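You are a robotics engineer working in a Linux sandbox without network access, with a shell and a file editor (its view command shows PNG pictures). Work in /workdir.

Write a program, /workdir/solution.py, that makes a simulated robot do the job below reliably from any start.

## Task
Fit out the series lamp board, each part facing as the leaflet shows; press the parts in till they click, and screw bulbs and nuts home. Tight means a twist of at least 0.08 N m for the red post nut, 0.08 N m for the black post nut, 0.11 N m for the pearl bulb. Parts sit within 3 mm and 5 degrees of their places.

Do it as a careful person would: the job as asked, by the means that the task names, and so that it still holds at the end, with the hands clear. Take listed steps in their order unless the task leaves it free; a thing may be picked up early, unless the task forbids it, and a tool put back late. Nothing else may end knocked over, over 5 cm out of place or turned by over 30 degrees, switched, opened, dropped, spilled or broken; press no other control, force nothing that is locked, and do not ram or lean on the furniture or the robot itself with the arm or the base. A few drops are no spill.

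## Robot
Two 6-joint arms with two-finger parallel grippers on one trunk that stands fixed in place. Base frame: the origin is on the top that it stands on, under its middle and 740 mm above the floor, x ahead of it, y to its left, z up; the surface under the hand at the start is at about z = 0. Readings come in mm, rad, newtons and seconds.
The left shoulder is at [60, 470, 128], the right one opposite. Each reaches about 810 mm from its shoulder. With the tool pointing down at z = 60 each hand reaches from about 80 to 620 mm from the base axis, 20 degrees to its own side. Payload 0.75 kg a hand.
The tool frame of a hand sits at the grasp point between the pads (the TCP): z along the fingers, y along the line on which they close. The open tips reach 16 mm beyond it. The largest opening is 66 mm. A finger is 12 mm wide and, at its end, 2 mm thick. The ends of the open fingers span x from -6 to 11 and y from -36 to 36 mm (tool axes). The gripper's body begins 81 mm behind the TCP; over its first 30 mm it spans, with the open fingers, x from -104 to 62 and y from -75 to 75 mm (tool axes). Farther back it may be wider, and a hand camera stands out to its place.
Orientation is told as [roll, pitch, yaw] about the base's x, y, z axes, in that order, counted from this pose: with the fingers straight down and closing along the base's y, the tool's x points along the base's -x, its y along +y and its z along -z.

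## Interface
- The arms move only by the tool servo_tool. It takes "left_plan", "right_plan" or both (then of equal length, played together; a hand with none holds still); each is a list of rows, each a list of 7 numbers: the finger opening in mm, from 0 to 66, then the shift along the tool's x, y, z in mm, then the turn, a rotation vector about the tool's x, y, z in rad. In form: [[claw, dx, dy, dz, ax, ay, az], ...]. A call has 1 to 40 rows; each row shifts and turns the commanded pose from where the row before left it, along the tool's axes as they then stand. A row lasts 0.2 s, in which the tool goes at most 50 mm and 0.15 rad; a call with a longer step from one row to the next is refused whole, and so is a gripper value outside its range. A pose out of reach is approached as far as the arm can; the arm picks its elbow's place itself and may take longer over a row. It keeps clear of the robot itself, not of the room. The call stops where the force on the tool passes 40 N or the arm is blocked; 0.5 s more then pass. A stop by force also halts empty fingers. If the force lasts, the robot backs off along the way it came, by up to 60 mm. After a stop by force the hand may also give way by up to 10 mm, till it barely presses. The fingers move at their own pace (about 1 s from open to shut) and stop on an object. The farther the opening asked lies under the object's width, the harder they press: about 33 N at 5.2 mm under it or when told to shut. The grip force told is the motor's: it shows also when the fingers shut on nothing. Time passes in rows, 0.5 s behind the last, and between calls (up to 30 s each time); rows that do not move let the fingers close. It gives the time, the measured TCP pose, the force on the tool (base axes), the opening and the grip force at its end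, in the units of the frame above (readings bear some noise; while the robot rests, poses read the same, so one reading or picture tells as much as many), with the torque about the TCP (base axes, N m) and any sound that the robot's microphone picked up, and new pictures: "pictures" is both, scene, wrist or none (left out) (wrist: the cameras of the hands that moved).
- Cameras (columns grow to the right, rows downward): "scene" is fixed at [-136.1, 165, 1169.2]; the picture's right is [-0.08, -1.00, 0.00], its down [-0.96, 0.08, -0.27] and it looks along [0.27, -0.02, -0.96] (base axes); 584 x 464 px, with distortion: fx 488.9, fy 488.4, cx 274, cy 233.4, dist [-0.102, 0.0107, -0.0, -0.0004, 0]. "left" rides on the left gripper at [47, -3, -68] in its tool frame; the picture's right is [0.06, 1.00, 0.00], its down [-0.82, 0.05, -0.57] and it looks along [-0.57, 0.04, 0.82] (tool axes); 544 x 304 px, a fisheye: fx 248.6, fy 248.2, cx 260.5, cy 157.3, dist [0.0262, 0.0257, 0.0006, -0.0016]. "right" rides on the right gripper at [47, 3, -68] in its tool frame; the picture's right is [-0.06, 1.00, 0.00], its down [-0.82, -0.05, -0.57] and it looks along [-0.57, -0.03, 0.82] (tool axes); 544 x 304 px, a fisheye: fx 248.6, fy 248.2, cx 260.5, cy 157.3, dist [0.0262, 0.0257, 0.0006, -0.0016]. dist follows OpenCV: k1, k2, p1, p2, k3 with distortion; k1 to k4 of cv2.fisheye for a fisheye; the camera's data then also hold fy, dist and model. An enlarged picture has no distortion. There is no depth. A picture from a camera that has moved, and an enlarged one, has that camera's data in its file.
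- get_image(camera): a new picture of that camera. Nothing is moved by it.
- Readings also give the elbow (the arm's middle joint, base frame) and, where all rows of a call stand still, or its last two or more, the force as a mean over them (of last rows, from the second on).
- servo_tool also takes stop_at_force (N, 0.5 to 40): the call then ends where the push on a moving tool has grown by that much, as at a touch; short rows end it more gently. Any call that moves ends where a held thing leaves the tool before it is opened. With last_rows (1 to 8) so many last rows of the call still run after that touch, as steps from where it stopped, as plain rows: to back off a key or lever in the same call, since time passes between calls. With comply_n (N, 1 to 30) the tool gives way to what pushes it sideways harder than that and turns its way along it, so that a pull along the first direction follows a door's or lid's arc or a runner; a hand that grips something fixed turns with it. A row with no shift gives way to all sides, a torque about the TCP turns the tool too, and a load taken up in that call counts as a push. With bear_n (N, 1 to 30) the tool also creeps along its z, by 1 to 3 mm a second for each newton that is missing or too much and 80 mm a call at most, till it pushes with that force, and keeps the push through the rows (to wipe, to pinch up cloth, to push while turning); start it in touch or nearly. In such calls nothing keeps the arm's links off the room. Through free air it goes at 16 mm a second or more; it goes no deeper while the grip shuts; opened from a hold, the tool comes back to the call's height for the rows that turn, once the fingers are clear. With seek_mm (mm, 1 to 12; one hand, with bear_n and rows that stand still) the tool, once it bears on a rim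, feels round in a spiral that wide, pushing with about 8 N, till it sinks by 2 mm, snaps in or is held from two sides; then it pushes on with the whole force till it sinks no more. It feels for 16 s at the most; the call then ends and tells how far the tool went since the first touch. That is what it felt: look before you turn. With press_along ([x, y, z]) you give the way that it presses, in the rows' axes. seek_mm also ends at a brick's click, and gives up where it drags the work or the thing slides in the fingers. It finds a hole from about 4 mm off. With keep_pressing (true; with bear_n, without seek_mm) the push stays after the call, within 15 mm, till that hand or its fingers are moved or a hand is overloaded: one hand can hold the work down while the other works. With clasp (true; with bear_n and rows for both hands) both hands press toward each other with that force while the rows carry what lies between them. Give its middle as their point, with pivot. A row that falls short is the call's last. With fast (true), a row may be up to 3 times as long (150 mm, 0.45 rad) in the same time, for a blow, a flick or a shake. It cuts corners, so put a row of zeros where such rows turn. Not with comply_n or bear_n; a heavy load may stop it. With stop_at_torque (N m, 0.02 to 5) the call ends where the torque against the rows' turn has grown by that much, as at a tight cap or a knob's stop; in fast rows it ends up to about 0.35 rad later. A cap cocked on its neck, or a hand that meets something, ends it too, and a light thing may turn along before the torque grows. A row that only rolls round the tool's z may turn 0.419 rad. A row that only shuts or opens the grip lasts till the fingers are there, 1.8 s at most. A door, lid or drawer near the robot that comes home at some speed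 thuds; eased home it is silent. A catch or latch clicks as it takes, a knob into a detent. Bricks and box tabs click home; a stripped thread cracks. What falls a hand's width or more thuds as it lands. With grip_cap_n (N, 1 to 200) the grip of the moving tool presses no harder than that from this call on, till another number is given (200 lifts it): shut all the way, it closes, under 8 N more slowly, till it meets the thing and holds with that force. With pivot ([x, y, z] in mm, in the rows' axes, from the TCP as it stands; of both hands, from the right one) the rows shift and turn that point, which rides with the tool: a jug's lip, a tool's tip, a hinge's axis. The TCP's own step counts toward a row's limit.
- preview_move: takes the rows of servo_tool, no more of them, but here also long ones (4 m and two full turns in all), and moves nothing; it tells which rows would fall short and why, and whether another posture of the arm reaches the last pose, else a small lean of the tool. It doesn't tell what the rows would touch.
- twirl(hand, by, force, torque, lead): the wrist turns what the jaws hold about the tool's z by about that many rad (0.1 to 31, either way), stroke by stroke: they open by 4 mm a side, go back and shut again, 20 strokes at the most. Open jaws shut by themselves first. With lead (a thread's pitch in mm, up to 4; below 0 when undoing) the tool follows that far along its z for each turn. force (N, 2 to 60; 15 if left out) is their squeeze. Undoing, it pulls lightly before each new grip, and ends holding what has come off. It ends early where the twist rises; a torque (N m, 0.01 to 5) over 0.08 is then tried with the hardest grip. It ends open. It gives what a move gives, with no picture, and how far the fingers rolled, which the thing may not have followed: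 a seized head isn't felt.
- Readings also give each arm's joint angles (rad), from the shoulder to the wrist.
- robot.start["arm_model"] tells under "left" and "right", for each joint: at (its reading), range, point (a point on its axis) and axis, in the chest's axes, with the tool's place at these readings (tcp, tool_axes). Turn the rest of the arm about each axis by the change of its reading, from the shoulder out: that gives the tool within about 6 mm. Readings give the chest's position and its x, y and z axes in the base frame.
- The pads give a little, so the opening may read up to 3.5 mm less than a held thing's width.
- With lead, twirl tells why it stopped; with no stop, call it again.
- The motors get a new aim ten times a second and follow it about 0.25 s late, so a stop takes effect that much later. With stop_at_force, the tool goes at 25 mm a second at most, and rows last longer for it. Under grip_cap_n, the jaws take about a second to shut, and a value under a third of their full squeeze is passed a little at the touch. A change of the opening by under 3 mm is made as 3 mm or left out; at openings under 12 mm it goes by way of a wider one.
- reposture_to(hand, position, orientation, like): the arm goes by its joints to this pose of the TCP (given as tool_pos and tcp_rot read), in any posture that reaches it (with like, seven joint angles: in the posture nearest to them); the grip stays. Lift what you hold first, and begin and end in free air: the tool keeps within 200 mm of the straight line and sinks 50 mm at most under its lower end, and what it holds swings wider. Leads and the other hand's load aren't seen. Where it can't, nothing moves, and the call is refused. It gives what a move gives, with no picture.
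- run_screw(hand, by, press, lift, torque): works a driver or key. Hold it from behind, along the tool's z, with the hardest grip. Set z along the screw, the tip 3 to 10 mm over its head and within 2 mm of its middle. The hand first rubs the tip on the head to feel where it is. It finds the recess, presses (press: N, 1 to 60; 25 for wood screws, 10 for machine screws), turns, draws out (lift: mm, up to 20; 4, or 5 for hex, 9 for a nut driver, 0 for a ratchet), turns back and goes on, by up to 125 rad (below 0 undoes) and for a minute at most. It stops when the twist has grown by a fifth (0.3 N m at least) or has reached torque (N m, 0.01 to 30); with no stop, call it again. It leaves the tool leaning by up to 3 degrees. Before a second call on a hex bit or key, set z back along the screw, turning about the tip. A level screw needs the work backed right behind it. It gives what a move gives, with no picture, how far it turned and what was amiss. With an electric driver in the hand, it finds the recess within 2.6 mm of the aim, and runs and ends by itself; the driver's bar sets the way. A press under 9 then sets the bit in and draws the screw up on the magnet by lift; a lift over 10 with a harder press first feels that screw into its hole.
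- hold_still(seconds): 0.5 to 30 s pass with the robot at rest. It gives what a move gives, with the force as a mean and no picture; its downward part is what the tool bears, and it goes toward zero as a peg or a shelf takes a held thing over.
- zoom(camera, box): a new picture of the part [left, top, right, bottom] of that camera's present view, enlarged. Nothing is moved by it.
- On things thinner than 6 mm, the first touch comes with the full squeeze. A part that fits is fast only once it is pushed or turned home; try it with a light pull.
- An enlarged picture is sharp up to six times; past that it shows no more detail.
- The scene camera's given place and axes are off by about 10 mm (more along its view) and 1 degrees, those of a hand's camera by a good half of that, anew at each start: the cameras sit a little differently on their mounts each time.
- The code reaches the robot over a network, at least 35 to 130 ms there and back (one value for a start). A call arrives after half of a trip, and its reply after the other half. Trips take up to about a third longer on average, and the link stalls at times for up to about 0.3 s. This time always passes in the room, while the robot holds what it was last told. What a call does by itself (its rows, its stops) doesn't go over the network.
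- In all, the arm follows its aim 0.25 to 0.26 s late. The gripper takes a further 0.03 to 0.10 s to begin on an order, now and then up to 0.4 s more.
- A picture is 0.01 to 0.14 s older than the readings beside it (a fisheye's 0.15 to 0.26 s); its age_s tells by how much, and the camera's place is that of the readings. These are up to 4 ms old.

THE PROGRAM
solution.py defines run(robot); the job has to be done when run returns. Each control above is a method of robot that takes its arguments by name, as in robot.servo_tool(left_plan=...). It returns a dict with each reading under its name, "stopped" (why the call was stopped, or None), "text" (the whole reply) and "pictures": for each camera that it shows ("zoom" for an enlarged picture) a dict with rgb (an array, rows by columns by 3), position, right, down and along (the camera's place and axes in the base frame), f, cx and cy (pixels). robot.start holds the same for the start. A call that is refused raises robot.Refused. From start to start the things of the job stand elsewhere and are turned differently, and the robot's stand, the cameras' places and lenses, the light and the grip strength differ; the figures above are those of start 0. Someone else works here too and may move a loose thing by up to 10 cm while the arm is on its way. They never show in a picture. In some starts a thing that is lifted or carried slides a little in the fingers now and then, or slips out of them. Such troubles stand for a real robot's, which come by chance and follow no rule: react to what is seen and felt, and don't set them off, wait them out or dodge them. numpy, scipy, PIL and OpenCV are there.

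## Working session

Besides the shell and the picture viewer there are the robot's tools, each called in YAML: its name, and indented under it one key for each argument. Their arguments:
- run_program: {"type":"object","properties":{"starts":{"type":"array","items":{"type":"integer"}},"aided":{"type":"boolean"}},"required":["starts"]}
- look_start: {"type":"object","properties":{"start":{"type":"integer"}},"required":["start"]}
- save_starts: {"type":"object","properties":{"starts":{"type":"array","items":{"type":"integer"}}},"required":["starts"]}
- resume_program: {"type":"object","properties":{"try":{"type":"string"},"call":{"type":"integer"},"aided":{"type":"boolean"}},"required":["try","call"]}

Start 0 reads:
clock: 0.0
left_tool_pos: [382.4, 373.8, 279.3]
left_tcp_rot: [0.003, 0.009, 0.0]
left_force: [0.3, -0.6, -0.1]
left_ft_torque: [0.03, -0.01, -0.03]
left_opening: 66.0
left_grasp_force: 0.1
left_joint angles: [0.291, -0.056, 0.0, 1.466, -0.002, 1.742, 0.291]
left_elbow: [100.2, 458.0, 430.9]
right_tool_pos: [290.5, -3.0, 230.7]
right_tcp_rot: [-0.01, 0.005, 0.002]
right_force: [1.4, 2.3, 0.8]
right_ft_torque: [-0.08, 0.09, -0.01]
right_opening: 66.0
right_grasp_force: 0.0
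right_joint angles: [1.112, 0.778, 0.0, 0.34, 0.002, 2.035, 1.11]
right_elbow: [172.0, -243.0, 300.0]
chest position: [-0.1, -0.1, 127.9]
chest axes: [[1.0, 0.0004, 0.0], [-0.0004, 1.0, 0.0], [0.0, 0.0, 1.0]]
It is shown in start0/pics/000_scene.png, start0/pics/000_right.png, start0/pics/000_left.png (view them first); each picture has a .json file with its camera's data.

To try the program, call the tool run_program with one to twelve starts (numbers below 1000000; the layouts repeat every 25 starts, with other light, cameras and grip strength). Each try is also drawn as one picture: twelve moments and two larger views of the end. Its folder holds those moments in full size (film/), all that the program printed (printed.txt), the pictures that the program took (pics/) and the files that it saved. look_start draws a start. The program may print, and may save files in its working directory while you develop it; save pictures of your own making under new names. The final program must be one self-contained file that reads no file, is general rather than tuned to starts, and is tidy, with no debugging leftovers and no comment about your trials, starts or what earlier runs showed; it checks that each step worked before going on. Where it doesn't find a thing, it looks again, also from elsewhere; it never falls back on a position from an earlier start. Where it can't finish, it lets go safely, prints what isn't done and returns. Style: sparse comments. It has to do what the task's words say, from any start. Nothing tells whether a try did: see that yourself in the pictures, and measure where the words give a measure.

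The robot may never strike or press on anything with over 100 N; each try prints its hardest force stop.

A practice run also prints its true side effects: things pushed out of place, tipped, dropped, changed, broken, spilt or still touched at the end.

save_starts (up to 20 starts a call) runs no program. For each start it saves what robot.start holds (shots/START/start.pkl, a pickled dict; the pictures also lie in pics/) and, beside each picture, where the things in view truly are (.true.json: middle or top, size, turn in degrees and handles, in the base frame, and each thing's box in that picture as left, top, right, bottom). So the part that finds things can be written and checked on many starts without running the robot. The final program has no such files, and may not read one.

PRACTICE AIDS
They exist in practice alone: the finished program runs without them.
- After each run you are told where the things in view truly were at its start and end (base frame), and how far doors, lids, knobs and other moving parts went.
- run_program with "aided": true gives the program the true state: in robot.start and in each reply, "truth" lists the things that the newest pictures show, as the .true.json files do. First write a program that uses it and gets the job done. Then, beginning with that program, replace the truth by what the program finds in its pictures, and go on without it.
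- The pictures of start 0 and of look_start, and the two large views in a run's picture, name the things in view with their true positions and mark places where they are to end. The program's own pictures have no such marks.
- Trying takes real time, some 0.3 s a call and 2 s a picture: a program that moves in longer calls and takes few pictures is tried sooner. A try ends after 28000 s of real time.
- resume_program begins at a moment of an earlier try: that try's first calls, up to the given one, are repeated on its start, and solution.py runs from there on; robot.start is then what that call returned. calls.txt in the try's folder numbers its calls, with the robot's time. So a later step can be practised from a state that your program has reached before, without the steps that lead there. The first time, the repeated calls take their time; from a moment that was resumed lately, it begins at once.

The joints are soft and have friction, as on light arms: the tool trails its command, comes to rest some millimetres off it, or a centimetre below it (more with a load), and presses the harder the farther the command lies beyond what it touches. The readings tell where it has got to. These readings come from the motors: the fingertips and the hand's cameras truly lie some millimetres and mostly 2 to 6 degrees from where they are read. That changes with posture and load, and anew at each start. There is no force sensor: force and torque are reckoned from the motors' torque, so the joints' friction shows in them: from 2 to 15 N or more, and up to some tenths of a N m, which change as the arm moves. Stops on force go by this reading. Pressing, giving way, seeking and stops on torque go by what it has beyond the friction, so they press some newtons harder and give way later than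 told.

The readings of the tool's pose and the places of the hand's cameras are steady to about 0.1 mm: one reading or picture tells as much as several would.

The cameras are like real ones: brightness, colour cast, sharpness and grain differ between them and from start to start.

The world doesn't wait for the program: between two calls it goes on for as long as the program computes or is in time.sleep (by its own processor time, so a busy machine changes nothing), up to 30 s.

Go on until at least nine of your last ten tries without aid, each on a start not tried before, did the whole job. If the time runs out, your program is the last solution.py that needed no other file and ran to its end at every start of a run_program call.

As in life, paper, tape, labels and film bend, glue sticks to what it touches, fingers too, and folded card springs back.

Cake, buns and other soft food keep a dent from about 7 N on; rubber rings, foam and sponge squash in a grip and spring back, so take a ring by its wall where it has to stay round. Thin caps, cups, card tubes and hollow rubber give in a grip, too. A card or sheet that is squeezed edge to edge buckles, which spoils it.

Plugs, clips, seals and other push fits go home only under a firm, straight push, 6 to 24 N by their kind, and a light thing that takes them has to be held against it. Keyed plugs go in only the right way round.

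```bash
cd /workdir; ls -laR . | head -50; cat start0/pics/*.json; nproc; python3 -c "import cv2, scipy, numpy; print(cv2.__version__, scipy.__version__, numpy.__version__)"
```

```text
.:
total 16
drwxr-xr-x  4 agent agent 4096 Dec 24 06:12 .
drwxr-xr-x 22 root  root  4096 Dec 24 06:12 ..
drwxr-xr-x  2 agent agent 4096 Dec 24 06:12 pics
drwxr-xr-x  3 agent agent 4096 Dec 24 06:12 start0

./pics:
total 8
drwxr-xr-x 2 agent agent 4096 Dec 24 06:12 .
drwxr-xr-x 4 agent agent 4096 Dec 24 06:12 ..

./start0:
total 12
drwxr-xr-x 3 agent agent 4096 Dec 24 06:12 .
drwxr-xr-x 4 agent agent 4096 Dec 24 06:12 ..
drwxr-xr-x 2 agent agent 4096 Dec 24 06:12 pics

./start0/pics:
total 828
drwxr-xr-x 2 agent agent   4096 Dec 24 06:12 .
drwxr-xr-x 3 agent agent   4096 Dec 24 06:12 ..
-rw-r--r-- 1 agent agent    270 Jan  1  1970 000_left.json
-rw-r--r-- 1 agent agent 207988 Jan  1  1970 000_left.png
-rw-r--r-- 1 agent agent    266 Jan  1  1970 000_right.json
-rw-r--r-- 1 agent agent 230049 Jan  1  1970 000_right.png
-rw-r--r-- 1 agent agent    273 Jan  1  1970 000_scene.json
-rw-r--r-- 1 agent agent 382798 Jan  1  1970 000_scene.png
{"position": [335.3, 370.5, 349.2], "right": [-0.0609, 0.9982, 0.0044], "down": [0.8216, 0.0476, 0.568], "along": [0.5668, 0.0383, -0.8229], "f": 248.6, "cx": 260.5, "cy": 157.3, "fy": 248.2, "dist": [0.0262, 0.0257, 0.0006, -0.0016], "model": "fisheye", "age_s": 0.229}{"position": [242.8, 0.9, 300.3], "right": [0.0584, 0.9982, -0.011], "down": [0.82, -0.0416, 0.5708], "along": [0.5694, -0.0423, -0.821], "f": 248.6, "cx": 260.5, "cy": 157.3, "fy": 248.2, "dist": [0.0262, 0.0257, 0.0006, -0.0016], "model": "fisheye", "age_s": 0.23}{"position": [-136.1, 165.0, 1169.2], "right": [-0.0801, -0.9968, 0.0], "down": [-0.9588, 0.077, -0.2736], "along": [0.2727, -0.0219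, -0.9619], "f": 488.9, "cx": 274.0, "cy": 233.4, "fy": 488.4, "dist": [-0.102, 0.0107, -0.0, -0.0004, 0], "model": "radial", "age_s": 0.093}2
4.12.0 1.16.1 2.3.5
```

View /workdir/start0/pics/000_scene.png

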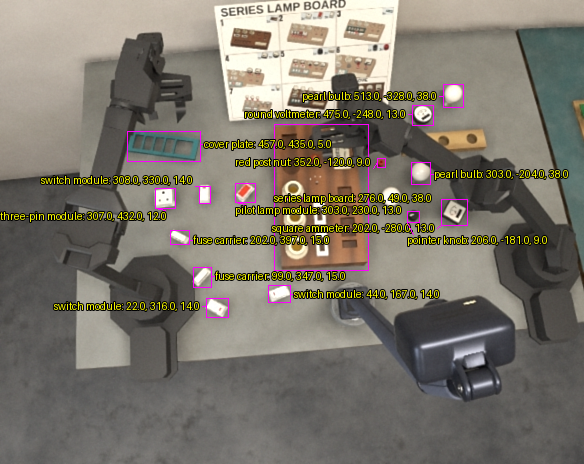

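View /workdir/start0/pics/000_right.png

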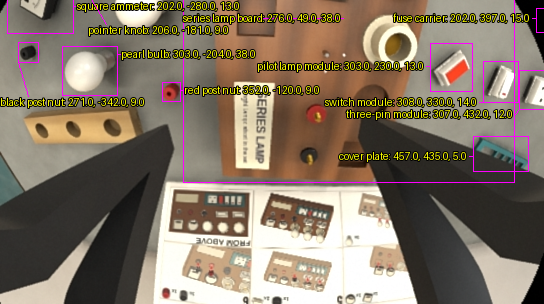

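View /workdir/start0/pics/000_left.png

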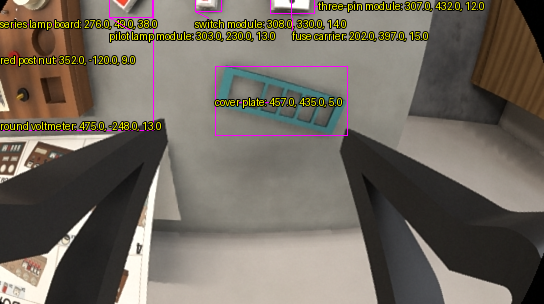

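save_starts:
  starts: [0,1,2,3,4,5,6,7,8,9,10,11,12,13,14,15,16,17,18,19]

```text
shots/0: start.pkl, pics/000_scene.true.json, pics/000_right.true.json, pics/000_left.true.json
shots/1: start.pkl, pics/000_scene.true.json, pics/000_right.true.json, pics/000_left.true.json
shots/2: start.pkl, pics/000_scene.true.json, pics/000_right.true.json, pics/000_left.true.json
shots/3: start.pkl, pics/000_scene.true.json, pics/000_right.true.json, pics/000_left.true.json
shots/4: start.pkl, pics/000_scene.true.json, pics/000_right.true.json, pics/000_left.true.json
shots/5: start.pkl, pics/000_scene.true.json, pics/000_right.true.json, pics/000_left.true.json
shots/6: start.pkl, pics/000_scene.true.json, pics/000_right.true.json, pics/000_left.true.json
shots/7: start.pkl, pics/000_scene.true.json, pics/000_right.true.json, pics/000_left.true.json
shots/8: start.pkl, pics/000_scene.true.json, pics/000_right.true.json, pics/000_left.true.json
shots/9: start.pkl, pics/000_scene.true.json, pics/000_right.true.json, pics/000_left.true.json
shots/10: start.pkl, pics/000_scene.true.json, pics/000_right.true.json, pics/000_left.true.json
shots/11: start.pkl, pics/000_scene.true.json, pics/000_right.true.json, pics/000_left.true.json
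shots/12: start.pkl, pics/000_scene.true.json, pics/000_right.true.json, pics/000_left.true.json
shots/13: start.pkl, pics/000_scene.true.json, pics/000_right.true.json, pics/000_left.true.json
shots/14: start.pkl, pics/000_scene.true.json, pics/000_right.true.json, pics/000_left.true.json
shots/15: start.pkl, pics/000_scene.true.json, pics/000_right.true.json, pics/000_left.true.json
shots/16: start.pkl, pics/000_scene.true.json, pics/000_right.true.json, pics/000_left.true.json
shots/17: start.pkl, pics/000_scene.true.json, pics/000_right.true.json, pics/000_left.true.json
shots/18: start.pkl, pics/000_scene.true.json, pics/000_right.true.json, pics/000_left.true.json
shots/19: start.pkl, pics/000_scene.true.json, pics/000_right.true.json, pics/000_left.true.json
```

look_start:
  start: 1

```text
clock: 0.0
left_tool_pos: [309.4, 173.5, 294.6]
left_tcp_rot: [0.009, 0.007, 0.0]
left_force: [0.9, 0.3, 0.3]
left_ft_torque: [-0.01, 0.01, -0.01]
left_opening: 66.0
left_grasp_force: 0.1
left_joint angles: [0.871, 0.138, 0.0, 1.173, 0.0, 1.843, 0.871]
left_elbow: [124.1, 393.0, 416.9]
right_tool_pos: [349.3, -56.8, 230.6]
right_tcp_rot: [-0.011, 0.009, 0.003]
right_force: [-0.5, -0.9, -0.2]
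right_ft_torque: [0.06, -0.01, 0.01]
right_opening: 66.0
right_grasp_force: 0.0
right_joint angles: [0.96, 0.613, 0.0, 0.651, 0.0, 1.894, 0.955]
right_elbow: [186.9, -289.1, 339.0]
chest position: [-0.1, 0.1, 128.0]
chest axes: [[1.0, 0.0004, 0.0], [-0.0004, 1.0, 0.0], [0.0, 0.0, 1.0]]
pictures: runs/002_start1/pics/000_scene.png, runs/002_start1/pics/000_right.png, runs/002_start1/pics/000_left.png
```

```bash
cd /workdir; ls shots/0 shots/0/pics; cat shots/0/pics/000_scene.true.json; python3 -c "
import pickle
d=pickle.load(open('shots/0/start.pkl','rb'))
for k,v in d.items():
    if k=='pictures':
        for c,p in v.items(): print(c,{a:(b if a!='rgb' else b.shape) for a,b in p.items()})
    else: print(k,repr(v))
"
```

```text
shots/0:
pics
start.pkl

shots/0/pics:
000_left.json
000_left.png
000_left.true.json
000_right.json
000_right.png
000_right.true.json
000_scene.json
000_scene.png
000_scene.true.json
{"time_s": 0.0, "things": [{"name": "series lamp board", "centre": [276.0, 49.0, 38.0], "size": [360.0, 200.0, 76.0], "yaw": -2.0, "tilt": 0, "foot_top_z": [0.0, 76.0], "box": [274, 124, 368, 270]}, {"name": "switch module", "centre": [308.0, 330.0, 14.0], "size": [26.0, 46.0, 28.0], "yaw": -95.0, "tilt": 0, "foot_top_z": [0.0, 28.0], "box": [199, 186, 210, 203]}, {"name": "switch module", "centre": [22.0, 316.0, 14.0], "size": [26.0, 46.0, 28.0], "yaw": 147.0, "tilt": 0, "foot_top_z": [0.0, 28.0], "box": [206, 298, 228, 317]}, {"name": "switch module", "centre": [44.0, 167.0, 14.0], "size": [26.0, 46.0, 28.0], "yaw": 16.0, "tilt": 0, "foot_top_z": [0.0, 28.0], "box": [268, 285, 290, 302]}, {"name": "pilot lamp module", "centre": [303.0, 230.0, 13.0], "size": [26.0, 46.0, 26.0], "yaw": 47.0, "tilt": 0, "foot_top_z": [0.0, 26.0], "box": [235, 183, 255, 202]}, {"name":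 "three-pin module", "centre": [307.0, 432.0, 12.0], "size": [48.0, 46.0, 24.0], "yaw": -89.0, "tilt": 0, "foot_top_z": [0.0, 24.0], "box": [155, 188, 175, 208]}, {"name": "cover plate", "centre": [457.0, 435.0, 5.0], "size": [184.0, 58.0, 9.0], "yaw": -104.0, "tilt": 0, "foot_top_z": [0.0, 9.0], "box": [127, 131, 200, 161]}, {"name": "round voltmeter", "centre": [475.0, -248.0, 13.0], "size": [51.0, 51.0, 26.0], "yaw": -60.0, "tilt": 0, "foot_top_z": [0.0, 26.0], "box": [412, 105, 433, 125]}, {"name": "square ammeter", "centre": [202.0, -280.0, 13.0], "size": [48.0, 48.0, 26.0], "yaw": -36.0, "tilt": 0, "foot_top_z": [0.0, 26.0], "box": [441, 199, 467, 225]}, {"name": "fuse carrier", "centre": [99.0, 347.0, 15.0], "size": [46.0, 18.0, 29.0], "yaw": 135.0, "tilt": 0, "foot_top_z": [0.0, 29.0], "box": [193, 267, 211, 287]}, {"name": "fuse carrier", "centre": [202.0, 397.0, 15.0], "size": [46.0, 18.0, 29.0], "yaw": 58.0, "tilt": 0, "foot_top_z": [0.0, 29.0], "box": [170, 230, 189, 244]}, {"name": "pointer knob", "centre": [206.0, -181.0, 9.0], "size": [26.0, 26.0, 18.0], "yaw": 6.0, "tilt": 0, "foot_top_z": [0.0, 18.0], "box": [407, 211, 419, 222]}, {"name": "red post nut", "centre": [352.0, -120.0, 9.0], "size": [17.0, 17.0, 17.0], "yaw": 134.0, "tilt": 0, "foot_top_z": [0.0, 17.0], "box": [377, 158, 385, 167]}, {"name": "black post nut", "centre": [271.0, -342.0, 9.0], "size": [17.0, 17.0, 17.0], "yaw": 145.0, "tilt": 0, "foot_top_z": [0.0, 17.0]}, {"name": "pearl bulb", "centre": [513.0, -328.0, 38.0], "size": [45.0, 43.0, 75.0], "yaw": -24.0, "tilt": 0, "foot_top_z": [0.0, 75.0], "box": [443, 84, 463, 107]}, {"name": "pearl bulb", "centre": [303.0, -204.0, 38.0], "size": [45.0, 43.0, 75.0], "yaw": 133.0, "tilt": 0, "foot_top_z": [0.0, 75.0], "box": [411, 162, 430, 184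]}]}stopped None
text 'clock: 0.0\nleft_tool_pos: [382.4, 373.8, 279.3]\nleft_tcp_rot: [0.003, 0.009, 0.0]\nleft_force: [0.3, -0.6, -0.1]\nleft_ft_torque: [0.03, -0.01, -0.03]\nleft_opening: 66.0\nleft_grasp_force: 0.1\nleft_joint angles: [0.291, -0.056, 0.0, 1.466, -0.002, 1.742, 0.291]\nleft_elbow: [100.2, 458.0, 430.9]\nright_tool_pos: [290.5, -3.0, 230.7]\nright_tcp_rot: [-0.01, 0.005, 0.002]\nright_force: [1.4, 2.3, 0.8]\nright_ft_torque: [-0.08, 0.09, -0.01]\nright_opening: 66.0\nright_grasp_force: 0.0\nright_joint angles: [1.112, 0.778, 0.0, 0.34, 0.002, 2.035, 1.11]\nright_elbow: [172.0, -243.0, 300.0]\nchest position: [-0.1, -0.1, 127.9]\nchest axes: [[1.0, 0.0004, 0.0], [-0.0004, 1.0, 0.0], [0.0, 0.0, 1.0]]'
clock 0.0
left_tool_pos [382.4, 373.8, 279.3]
left_tcp_rot [0.003, 0.009, 0.0]
left_force [0.3, -0.6, -0.1]
left_ft_torque [0.03, -0.01, -0.03]
left_opening 66.0
left_grasp_force 0.1
left_joint angles [0.291, -0.056, 0.0, 1.466, -0.002, 1.742, 0.291]
left_elbow [100.2, 458.0, 430.9]
right_tool_pos [290.5, -3.0, 230.7]
right_tcp_rot [-0.01, 0.005, 0.002]
right_force [1.4, 2.3, 0.8]
right_ft_torque [-0.08, 0.09, -0.01]
right_opening 66.0
right_grasp_force 0.0
right_joint angles [1.112, 0.778, 0.0, 0.34, 0.002, 2.035, 1.11]
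right_elbow [172.0, -243.0, 300.0]
chest position [-0.1, -0.1, 127.9]
chest axes [[1.0, 0.0004, 0.0], [-0.0004, 1.0, 0.0], [0.0, 0.0, 1.0]]
scene {'position': array([-136.1,  165. , 1169.2]), 'right': array([-0.0801, -0.9968,  0.    ]), 'down': array([-0.9588,  0.077 , -0.2736]), 'along': array([ 0.2727, -0.0219, -0.9619]), 'f': 488.9, 'cx': 274.0, 'cy': 233.4, 'fy': 488.4, 'dist': array([-0.102 ,  0.0107, -0.    , -0.0004,  0.    ]), 'model': 'radial', 'age_s': 0.093, 'rgb': (464, 584, 3)}
right {'position': array([242.8,   0.9, 300.3]), 'right': array([ 0.0584,  0.9982, -0.011 ]), 'down': array([ 0.82  , -0.0416,  0.5708]), 'along': array([ 0.5694, -0.0423, -0.821 ]), 'f': 248.6, 'cx': 260.5, 'cy': 157.3, 'fy': 248.2, 'dist': array([ 0.0262,  0.0257,  0.0006, -0.0016]), 'model': 'fisheye', 'age_s': 0.23, 'rgb': (304, 544, 3)}
left {'position': array([335.3, 370.5, 349.2]), 'right': array([-0.0609,  0.9982,  0.0044]), 'down': array([0.8216, 0.0476, 0.568 ]), 'along': array([ 0.5668,  0.0383, -0.8229]), 'f': 248.6, 'cx': 260.5, 'cy': 157.3, 'fy': 248.2, 'dist': array([ 0.0262,  0.0257,  0.0006, -0.0016]), 'model': 'fisheye', 'age_s': 0.229, 'rgb': (304, 544, 3)}
arm_model {'left': {'at': [0.29182, -0.05672, 0.0, 1.46677, -0.00122, 1.74201, 0.29112], 'range': [[-3.05433, 3.05433], [-1.81514, 1.22173], [0.0, 0.0], [0.03491, 3.10669], [-3.05433, 3.05433], [-1.8326, 2.19911], [-3.05433, 3.05433]], 'point': [[60.0, 470.0, -48.0], [60.0, 470.0, 0.0], [60.0, 470.0, 0.0], [100.7, 457.8, 302.9], [289.8, 401.0, 334.9], [384.3, 372.6, 350.9], [383.3, 373.0, 246.2]], 'axis': [[0.0, 0.0, -1.0], [0.2877, 0.9577, 0.0], [0.0, 0.0, 0.0], [0.2877, 0.9577, 0.0], [-0.9454, 0.284, -0.16], [0.2875, 0.9578, 0.0012], [0.0098, -0.0042, 0.9999]], 'slides': [False, False, False, False, False, False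, False], 'tcp': [382.4, 373.4, 151.2], 'tool_axes': [[-1.0, -0.0003, 0.009], [-0.0003, 1.0, 0.0042], [-0.009, 0.0042, -1.0]]}, 'right': {'at': [1.11195, 0.77929, 0.0, 0.34016, 0.0014, 2.0347, 1.1109], 'range': [[-3.05433, 3.05433], [-1.81514, 1.22173], [0.0, 0.0], [0.03491, 3.10669], [-3.05433, 3.05433], [-1.8326, 2.19911], [-3.05433, 3.05433]], 'point': [[60.0, -470.0, -48.0], [60.0, -470.0, 0.0], [60.0, -470.0, 0.0], [172.1, -243.0, 171.6], [251.8, -81.7, 258.9], [291.7, -1.0, 302.5], [291.0, -2.1, 197.8]], 'axis': [[0.0, 0.0, 1.0], [-0.8966, 0.4429, 0.0], [0.0, 0.0, 0.0], [-0.8966, 0.4429, 0.0], [0.3985, 0.8067, 0.4363], [-0.8968, 0.4424, 0.0012], [-0.0066, -0.0106, -0.9999]], 'slides': [False, False, False, False, False, False, False], 'tcp': [290.5, -3.1, 102.8], 'tool_axes': [[-1.0, -0.0009, 0.0058], [-0.0009, 0.9999, -0.0106], [-0.0058, -0.0106, -0.9999]]}}
```

View /workdir/runs/002_start1/pics/000_scene.png

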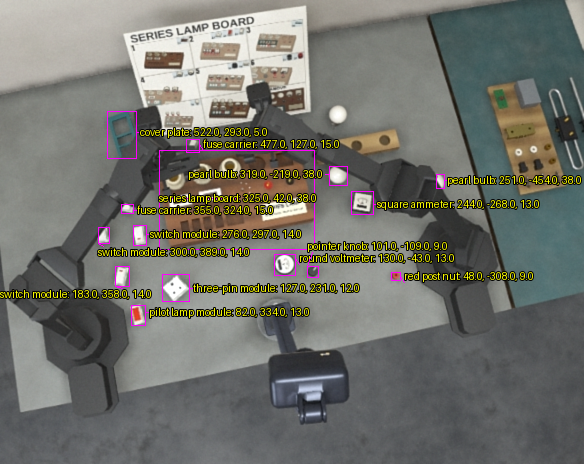

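```bash
cd /workdir; cat > solution.py <<'E'
def run(robot):
    r=robot.zoom(camera="scene", box=[210,0,405,130])
    print({k:(v if k!='rgb' else v.shape) for k,v in r['pictures']['zoom'].items()})
    print(r['text'])
    for b in ([215,10,280,55],[272,8,337,53],[330,5,395,50],[218,48,283,93],[275,45,340,90],[330,42,395,87],[220,80,285,125],[275,78,340,123],[330,75,395,120]):
        r=robot.zoom(camera="scene", box=b)
    r=robot.zoom(camera="right", box=[160,175,400,304])
    print({k:(v if k!='rgb' else v.shape) for k,v in r['pictures']['zoom'].items()})
    r=robot.zoom(camera="scene", box=[250,115,390,275])
    print(r.keys())
    print([a for a in dir(robot) if not a.startswith('_')])
E
python3 -c "
from PIL import Image
for k in range(2):
    W=Image.new('RGB',(584*3,464*3))
    for i in range(9):
        W.paste(Image.open(f'shots/{k*9+i}/pics/000_scene.png'),(584*(i%3),464*(i//3)))
    W.save(f'pics/m{k}.png')
"
```

```text
(no output)
```

run_program:
  starts: [0]

```text
start 0: the program ran to its end; ended at 1 s after 12 calls; force stops 0; side effects: none; picture: runs/003_start0/film.png
truly, at the start (base frame, mm): series lamp board middle [276.0, 49.0, 38.0], turned -2.0 degrees; switch module middle [308.0, 330.0, 14.0], turned -95.0 degrees; switch module middle [22.0, 316.0, 14.0], turned 147.0 degrees; switch module middle [44.0, 167.0, 14.0], turned 16.0 degrees; pilot lamp module middle [303.0, 230.0, 13.0], turned 47.0 degrees; three-pin module middle [307.0, 432.0, 12.0], turned -89.0 degrees; cover plate middle [457.0, 435.0, 5.0], turned -104.0 degrees; round voltmeter middle [475.0, -248.0, 13.0], turned -60.0 degrees; square ammeter middle [202.0, -280.0, 13.0], turned -36.0 degrees; fuse carrier middle [99.0, 347.0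, 15.0], turned 135.0 degrees; fuse carrier middle [202.0, 397.0, 15.0], turned 58.0 degrees; pointer knob middle [206.0, -181.0, 9.0], turned 6.0 degrees; red post nut middle [352.0, -120.0, 9.0], turned 134.0 degrees; black post nut middle [271.0, -342.0, 9.0], turned 145.0 degrees; pearl bulb middle [513.0, -328.0, 38.0], turned -24.0 degrees; pearl bulb middle [303.0, -204.0, 38.0], turned 133.0 degrees
truly, at the end (base frame, mm): series lamp board middle [276.0, 49.0, 38.0], turned -2.0 degrees; switch module middle [308.0, 330.0, 14.0], turned -95.0 degrees; switch module middle [22.0, 316.0, 14.0], turned 147.0 degrees; switch module middle [44.0, 167.0, 14.0], turned 16.0 degrees; pilot lamp module middle [303.0, 230.0, 13.0], turned 47.0 degrees; three-pin module middle [307.0, 432.0, 12.0], turned -89.0 degrees; cover plate middle [457.0, 435.0, 5.0], turned -104.0 degrees; round voltmeter middle [475.0, -248.0, 13.0], turned -60.0 degrees; square ammeter middle [202.0, -280.0, 13.0], turned -36.0 degrees; fuse carrier middle [99.0, 347.0, 15.0], turned 135.0 degrees; fuse carrier middle [202.0, 397.0, 15.0], turned 58.0 degrees; pointer knob middle [206.0, -181.0, 9.0], turned 6.0 degrees; red post nut middle [352.0, -120.0, 9.0], turned 134.0 degrees; black post nut middle [271.0, -342.0, 9.0], turned 145.0 degrees; pearl bulb middle [513.0, -328.0, 38.0], turned -24.0 degrees; pearl bulb middle [303.0, -204.0, 38.0], turned 133.0 degrees
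{'position': array([-136.1,  165. , 1169.2]), 'right': array([-0.0801, -0.9968,  0.    ]), 'down': array([-0.9588,  0.077 , -0.2736]), 'along': array([ 0.2727, -0.0219, -0.9619]), 'f': 1420.1, 'cx': 190.7, 'cy': 732.5, 'age_s': 0.086, 'rgb': (462, 584, 3)}
2.90 times; it has an f, cx and cy of its own
{'position': array([243.4,   2.1, 295.5]), 'right': array([ 0.0587,  0.9981, -0.0198]), 'down': array([ 0.8224, -0.0371,  0.5678]), 'along': array([ 0.5659, -0.0496, -0.8229]), 'f': 461.8, 'cx': 220.6, 'cy': 85.0, 'age_s': 0.227, 'rgb': (544, 544, 3)}
dict_keys(['stopped', 'text', '2.85 times; it has an f, cx and cy of its own', 'pictures'])
['Refused', 'start']
```

View /workdir/pics/m0.png

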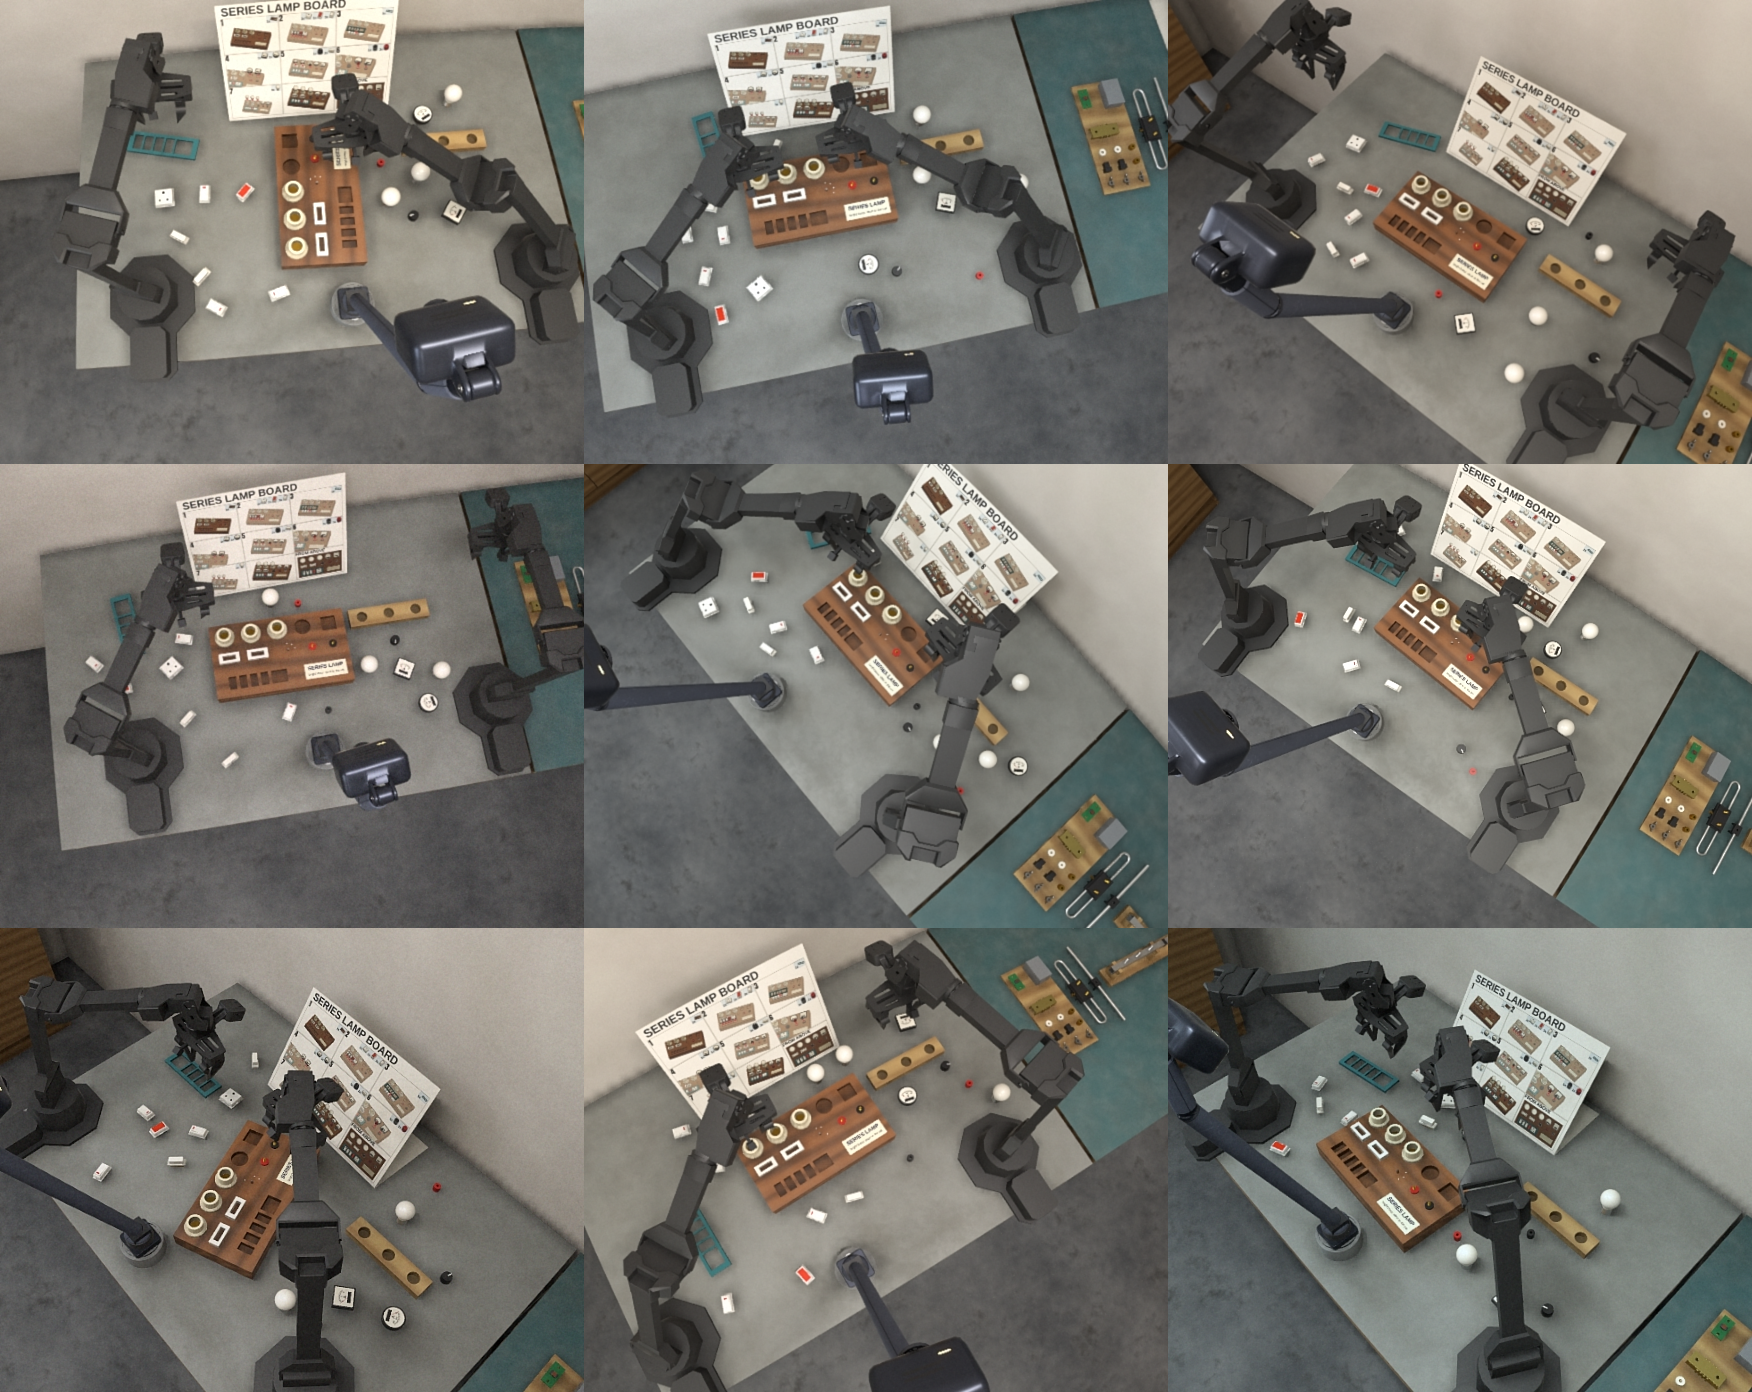

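```bash
cd /workdir; ls runs/003_start0 runs/003_start0/pics runs/003_start0/film; cat runs/003_start0/calls.txt; python3 -c "
from PIL import Image
import glob
fs=sorted(glob.glob('runs/003_start0/pics/*zoom*.png'))
print(fs)
W=Image.new('RGB',(584*3,464*3))
for i in range(9):
    W.paste(Image.open(fs[1+i]),(584*(i%3),464*(i//3)))
W.save(f'pics/z.png')
"
```

```text
runs/003_start0:
calls.txt
film
film.png
pics
printed.txt
solution.py

runs/003_start0/film:
00_0s.png
01_0s.png
02_0s.png
03_0s.png
04_0s.png
05_0s.png
06_1s.png
07_1s.png
08_1s.png
09_1s.png
10_1s.png
11_1s.png

runs/003_start0/pics:
000_left.json
000_left.png
000_right.json
000_right.png
000_scene.json
000_scene.png
001_zoom.json
001_zoom.png
002_zoom.json
002_zoom.png
003_zoom.json
003_zoom.png
004_zoom.json
004_zoom.png
005_zoom.json
005_zoom.png
006_zoom.json
006_zoom.png
007_zoom.json
007_zoom.png
008_zoom.json
008_zoom.png
009_zoom.json
009_zoom.png
010_zoom.json
010_zoom.png
011_zoom.json
011_zoom.png
012_zoom.json
012_zoom.png
1 0.1 s zoom
2 0.1 s zoom
3 0.2 s zoom
4 0.3 s zoom
5 0.4 s zoom
6 0.5 s zoom
7 0.6 s zoom
8 0.7 s zoom
9 0.8 s zoom
10 0.9 s zoom
11 1.0 s zoom
12 1.1 s zoom
['runs/003_start0/pics/001_zoom.png', 'runs/003_start0/pics/002_zoom.png', 'runs/003_start0/pics/003_zoom.png', 'runs/003_start0/pics/004_zoom.png', 'runs/003_start0/pics/005_zoom.png', 'runs/003_start0/pics/006_zoom.png', 'runs/003_start0/pics/007_zoom.png', 'runs/003_start0/pics/008_zoom.png', 'runs/003_start0/pics/009_zoom.png', 'runs/003_start0/pics/010_zoom.png', 'runs/003_start0/pics/011_zoom.png', 'runs/003_start0/pics/012_zoom.png']
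```

View /workdir/pics/z.png

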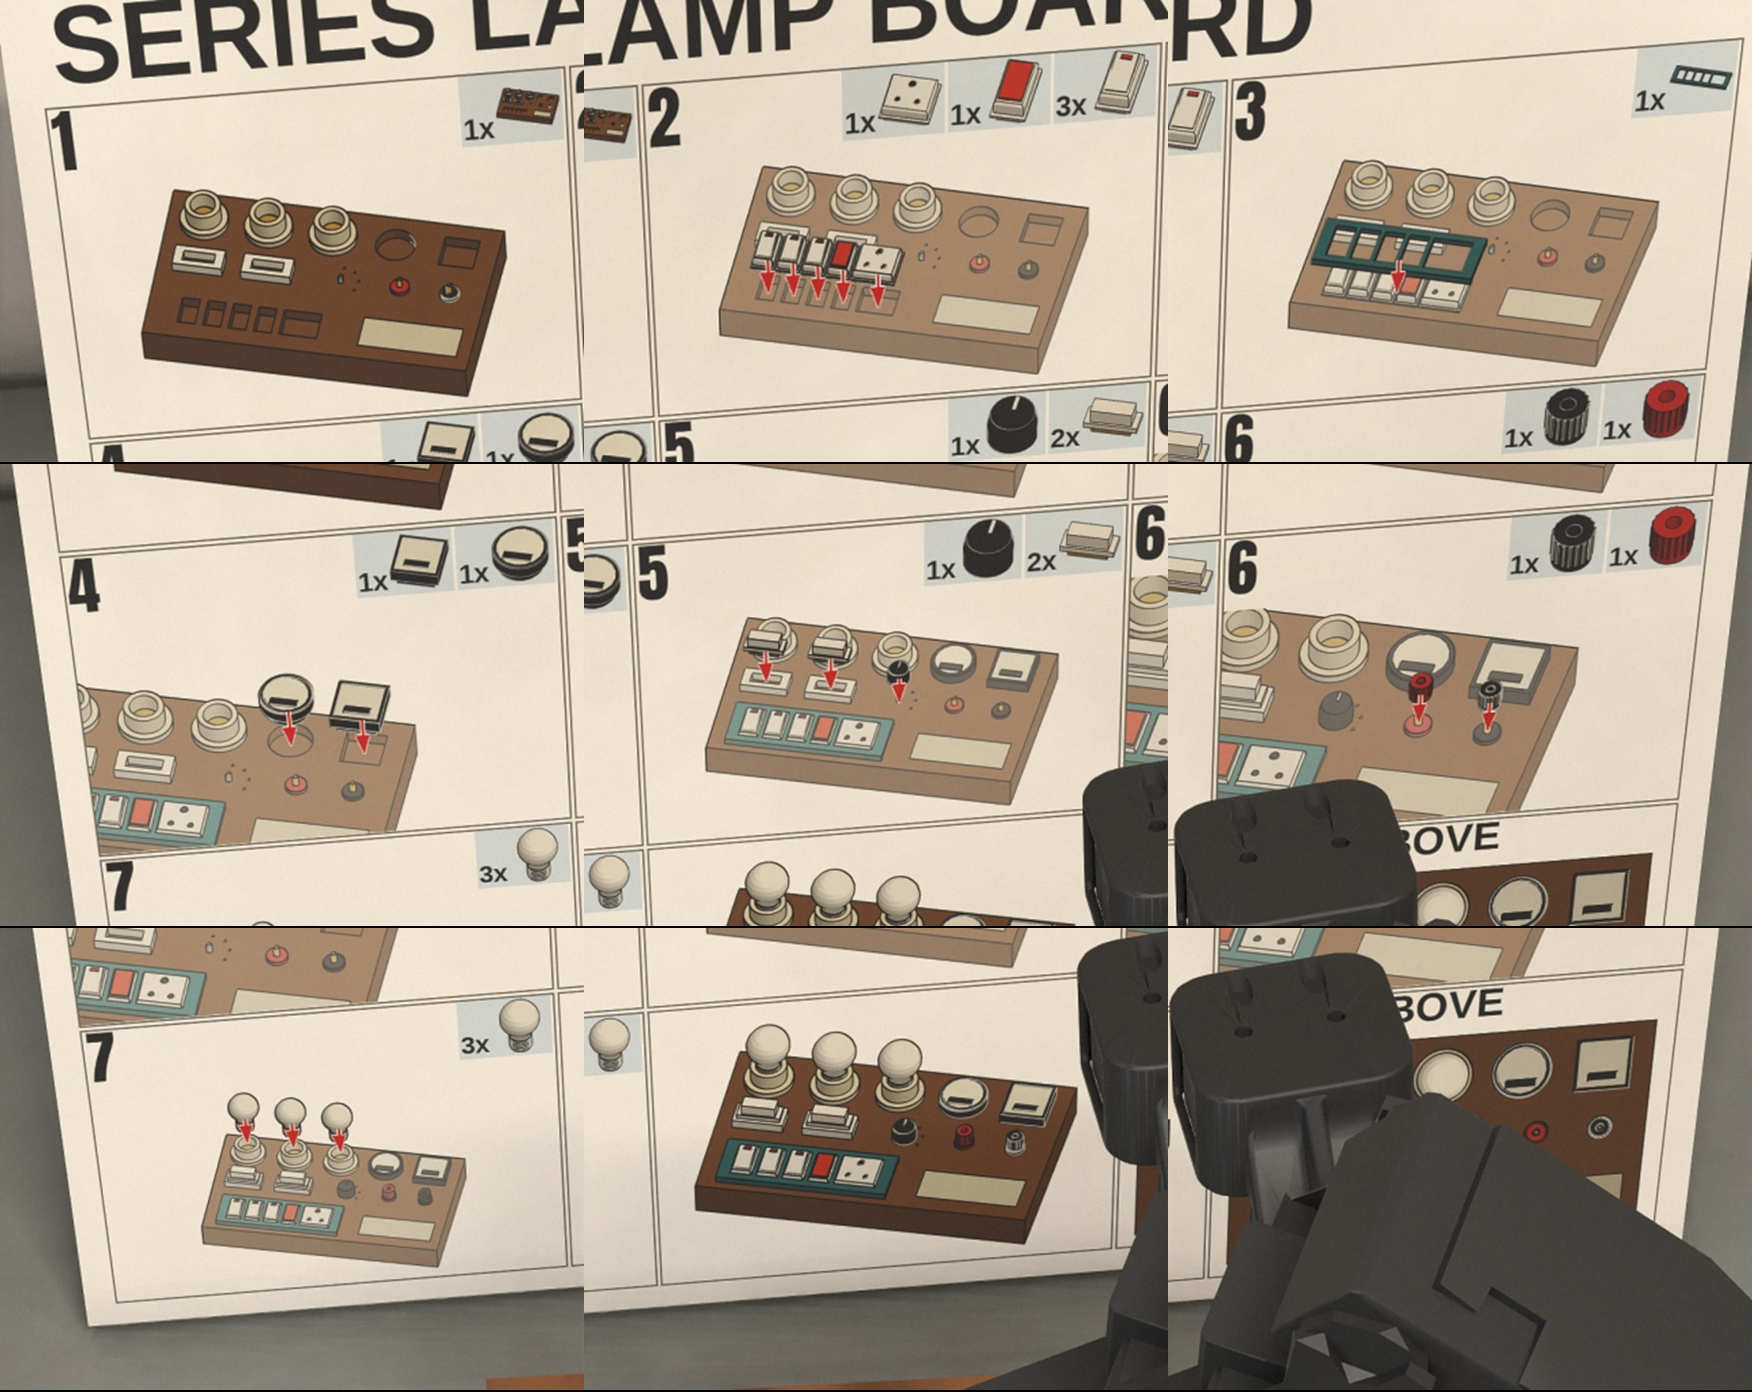

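View /workdir/runs/003_start0/pics/012_zoom.png

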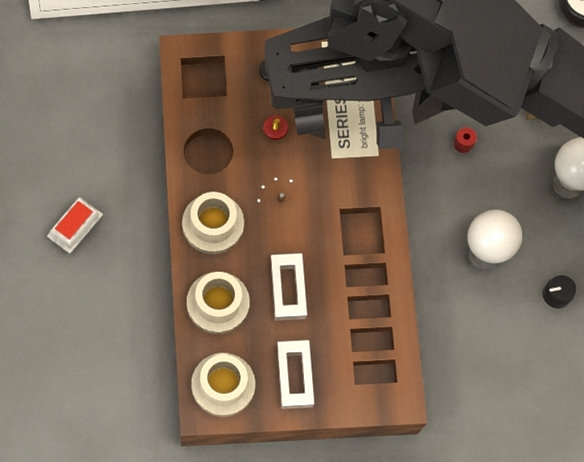

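View /workdir/runs/003_start0/film.png

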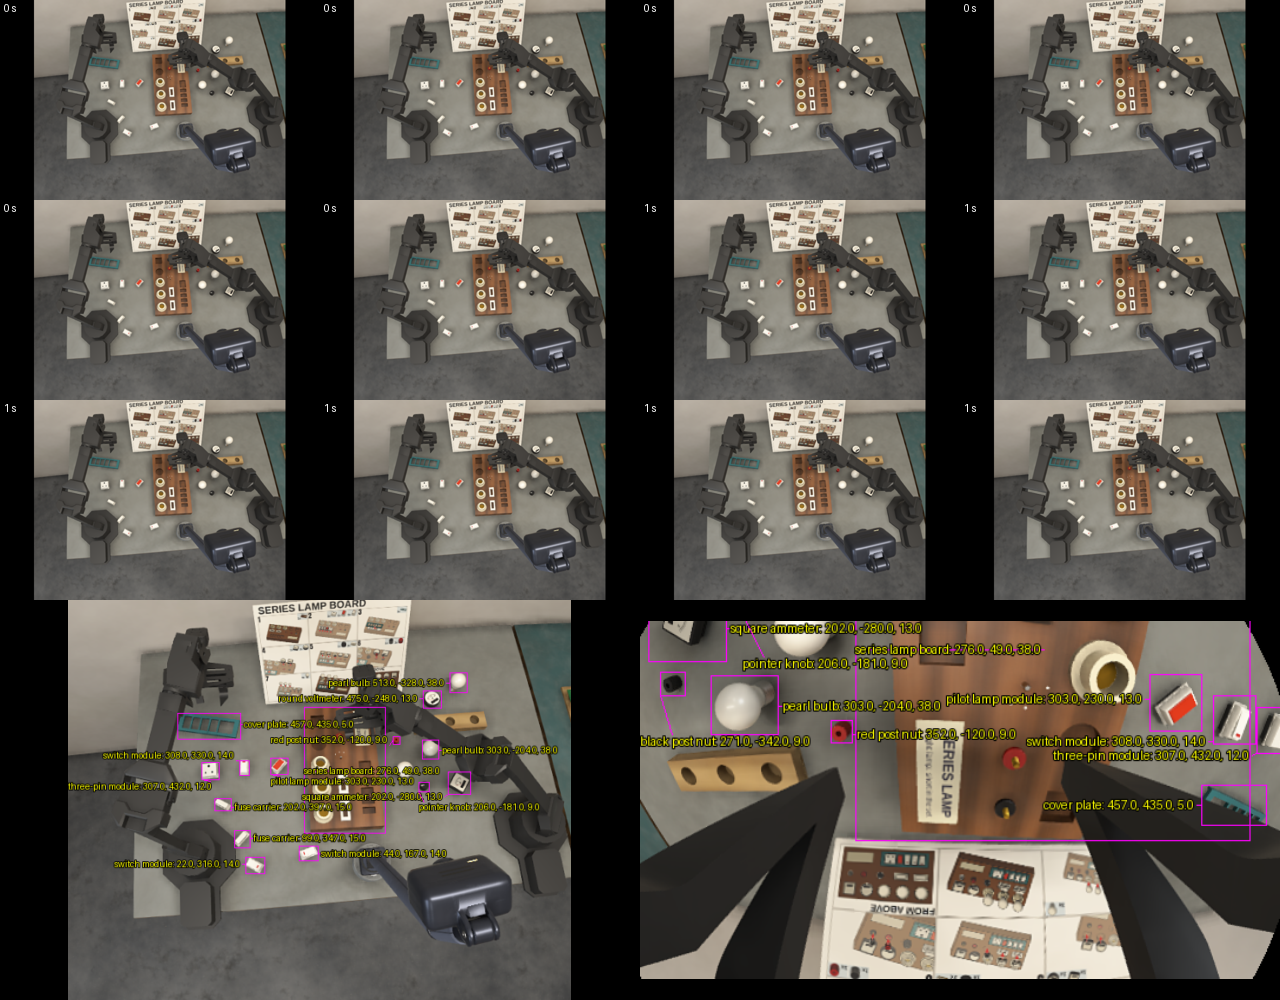

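```bash
cd /workdir; cat > truthlist.py <<'E'
import json,pickle,numpy as np
for s in range(20):
    d=pickle.load(open(f'shots/{s}/start.pkl','rb'))
    T=json.load(open(f'shots/{s}/pics/000_scene.true.json'))['things']
    b=[t for t in T if 'board' in t['name']]
    print(s,len(T),b[0]['centre'],b[0]['yaw'],'cam',d['pictures']['scene']['position'],d['pictures']['scene']['f'],'L',d['left_tool_pos'],'R',d['right_tool_pos'], d['chest position'])
import collections
A=collections.defaultdict(list)
for s in range(20):
    T=json.load(open(f'shots/{s}/pics/000_scene.true.json'))['things']
    for t in T: A[t['name']].append(t['centre']+t['size']+[t['tilt']])
for k,v in A.items():
    v=np.array(v); print(k,len(v),v.min(0),v.max(0))
E
python3 truthlist.py
```

```text
0 16 [276.0, 49.0, 38.0] -2.0 cam [-136.1  165.  1169.2] 488.9 L [382.4, 373.8, 279.3] R [290.5, -3.0, 230.7] [-0.1, -0.1, 127.9]
1 16 [325.0, 42.0, 38.0] -90.0 cam [ -84.1   40.8 1474.9] 591.1 L [309.4, 173.5, 294.6] R [349.3, -56.8, 230.6] [-0.1, 0.1, 128.0]
2 16 [257.0, 16.0, 38.0] -89.0 cam [-140.  -254.3 1080.7] 434.0 L [299.2, 426.7, 314.1] R [395.9, -470.0, 205.1] [0.0, -0.1, 127.9]
3 16 [271.0, 71.0, 38.0] -90.0 cam [-185.1  141.9 1521.3] 591.1 L [312.6, 279.4, 308.8] R [395.7, -470.3, 204.4] [-0.1, 0.0, 127.8]
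4 16 [325.0, -60.0, 38.0] -90.0 cam [  60.7 -301.  1152.9] 423.1 L [348.4, 64.0, 230.7] R [313.2, -277.6, 338.2] [0.1, 0.1, 127.9]
5 16 [313.0, -53.0, 38.0] -95.0 cam [   5.9 -255.9 1119.5] 408.5 L [331.1, 126.8, 259.3] R [311.8, -168.2, 231.7] [0.1, 0.1, 128.0]
6 16 [264.0, -66.0, 38.0] 22.0 cam [-165.7 -637.3 1268.3] 591.1 L [319.5, 153.3, 259.9] R [331.5, -124.7, 232.0] [-0.1, 0.1, 128.0]
7 16 [322.0, -70.0, 38.0] -88.0 cam [  24.3   -9.4 1114.7] 441.3 L [349.2, 58.8, 230.4] R [428.6, -358.0, 232.2] [0.1, -0.0, 128.1]
8 16 [196.0, 53.0, 38.0] -93.0 cam [-248.4 -651.8 1182.6] 591.1 L [299.8, 189.5, 284.9] R [284.0, -59.2, 268.0] [-0.1, -0.1, 128.0]
9 16 [333.0, -45.0, 38.0] -86.0 cam [  72.5 -399.2 1090. ] 468.7 L [340.0, 102.3, 266.6] R [326.1, -138.0, 231.4] [-0.1, 0.0, 128.0]
10 16 [368.0, 53.0, 38.0] 90.0 cam [-131.4    6.2 1127.3] 470.6 L [358.5, 216.1, 232.9] R [351.6, -45.7, 231.8] [0.1, -0.1, 127.8]
11 16 [325.0, 40.0, 38.0] -90.0 cam [-514.6 1149.9 1186.3] 591.1 L [326.4, 261.9, 271.1] R [352.1, -39.8, 229.4] [-0.1, 0.2, 128.1]
12 16 [330.0, 42.0, 38.0] -92.0 cam [ -16.1  -77.  1093.1] 466.6 L [402.8, 301.8, 231.9] R [348.7, -64.0, 230.2] [-0.1, 0.1, 127.7]
13 16 [325.0, -60.0, 38.0] -90.0 cam [  -2.1 -233.1 1148. ] 399.2 L [317.2, 158.2, 254.5] R [396.3, -470.6, 254.0] [-0.0, -0.0, 128.1]
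14 16 [344.0, 24.0, 38.0] -90.0 cam [6.1400e+01 9.0000e-01 1.1494e+03] 532.6 L [284.1, 212.2, 324.4] R [348.6, -64.4, 229.9] [0.0, -0.0, 128.2]
15 16 [316.0, -75.0, 38.0] -89.0 cam [  44.6   56.5 1123.4] 496.5 L [338.0, 107.1, 230.7] R [305.9, -179.1, 286.1] [0.1, -0.1, 128.0]
16 16 [359.0, -80.0, 38.0] 90.0 cam [-266.4  156.2 1453.2] 591.1 L [337.9, 106.4, 232.6] R [396.0, -470.4, 228.4] [0.0, 0.0, 128.1]
17 16 [368.0, 116.0, 38.0] -94.0 cam [-284.7 -514.2  864.7] 467.7 L [328.6, 433.1, 280.4] R [396.2, -469.9, 204.8] [0.0, 0.1, 128.0]
18 16 [328.0, -65.0, 38.0] -89.0 cam [-144.4   15.2 1120.1] 457.8 L [326.4, 138.7, 260.8] R [333.8, -117.5, 230.9] [-0.0, -0.0, 128.1]
19 16 [325.0, -60.0, 38.0] -90.0 cam [-203.8  267.7 1413.3] 591.1 L [289.6, 19.9, 229.7] R [378.7, -238.9, 232.7] [0.0, -0.1, 127.8]
series lamp board 20 [196. -80.  38. 360. 200.  76.   0.] [368. 116.  38. 360. 200.  76.   0.]
switch module 60 [   4. -110.   14.   26.   46.   28.    0.] [530. 572.  14.  26.  46.  28.   0.]
pilot lamp module 20 [ 39. 115.  13.  26.  46.  26.   0.] [404. 515.  13.  26.  46.  26.   0.]
three-pin module 20 [ 24. -60.  12.  48.  46.  24.   0.] [538. 492.  12.  48.  46.  24.   0.]
cover plate 20 [251. 244.   5. 184.  58.   9.   0.] [524. 492.   5. 184.  58.   9.   0.]
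round voltmeter 20 [  67. -581.   13.   51.   51.   26.    0.] [475.  43.  13.  51.  51.  26.   0.]
square ammeter 20 [  85. -485.   13.   48.   48.   26.    0.] [499.  38.  13.  48.  48.  26.   0.]
fuse carrier 40 [ 17. -85.  15.  46.  18.  29.   0.] [558. 469.  15.  46.  18.  29.   0.]
pointer knob 20 [  70. -513.    9.   26.   26.   18.    0.] [ 602. -102.    9.   26.   26.   18.    0.]
red post nut 20 [  48. -528.    9.   17.   17.   17.    0.] [620.  -1.   9.  17.  17.  17.   0.]
black post nut 20 [  52. -450.    9.   17.   17.   17.    0.] [497.  32.   9.  17.  17.  17.   0.]
pearl bulb 40 [  51. -558.   38.   45.   43.   75.    0.] [600.  73.  38.  45.  43.  75.   0.]
```

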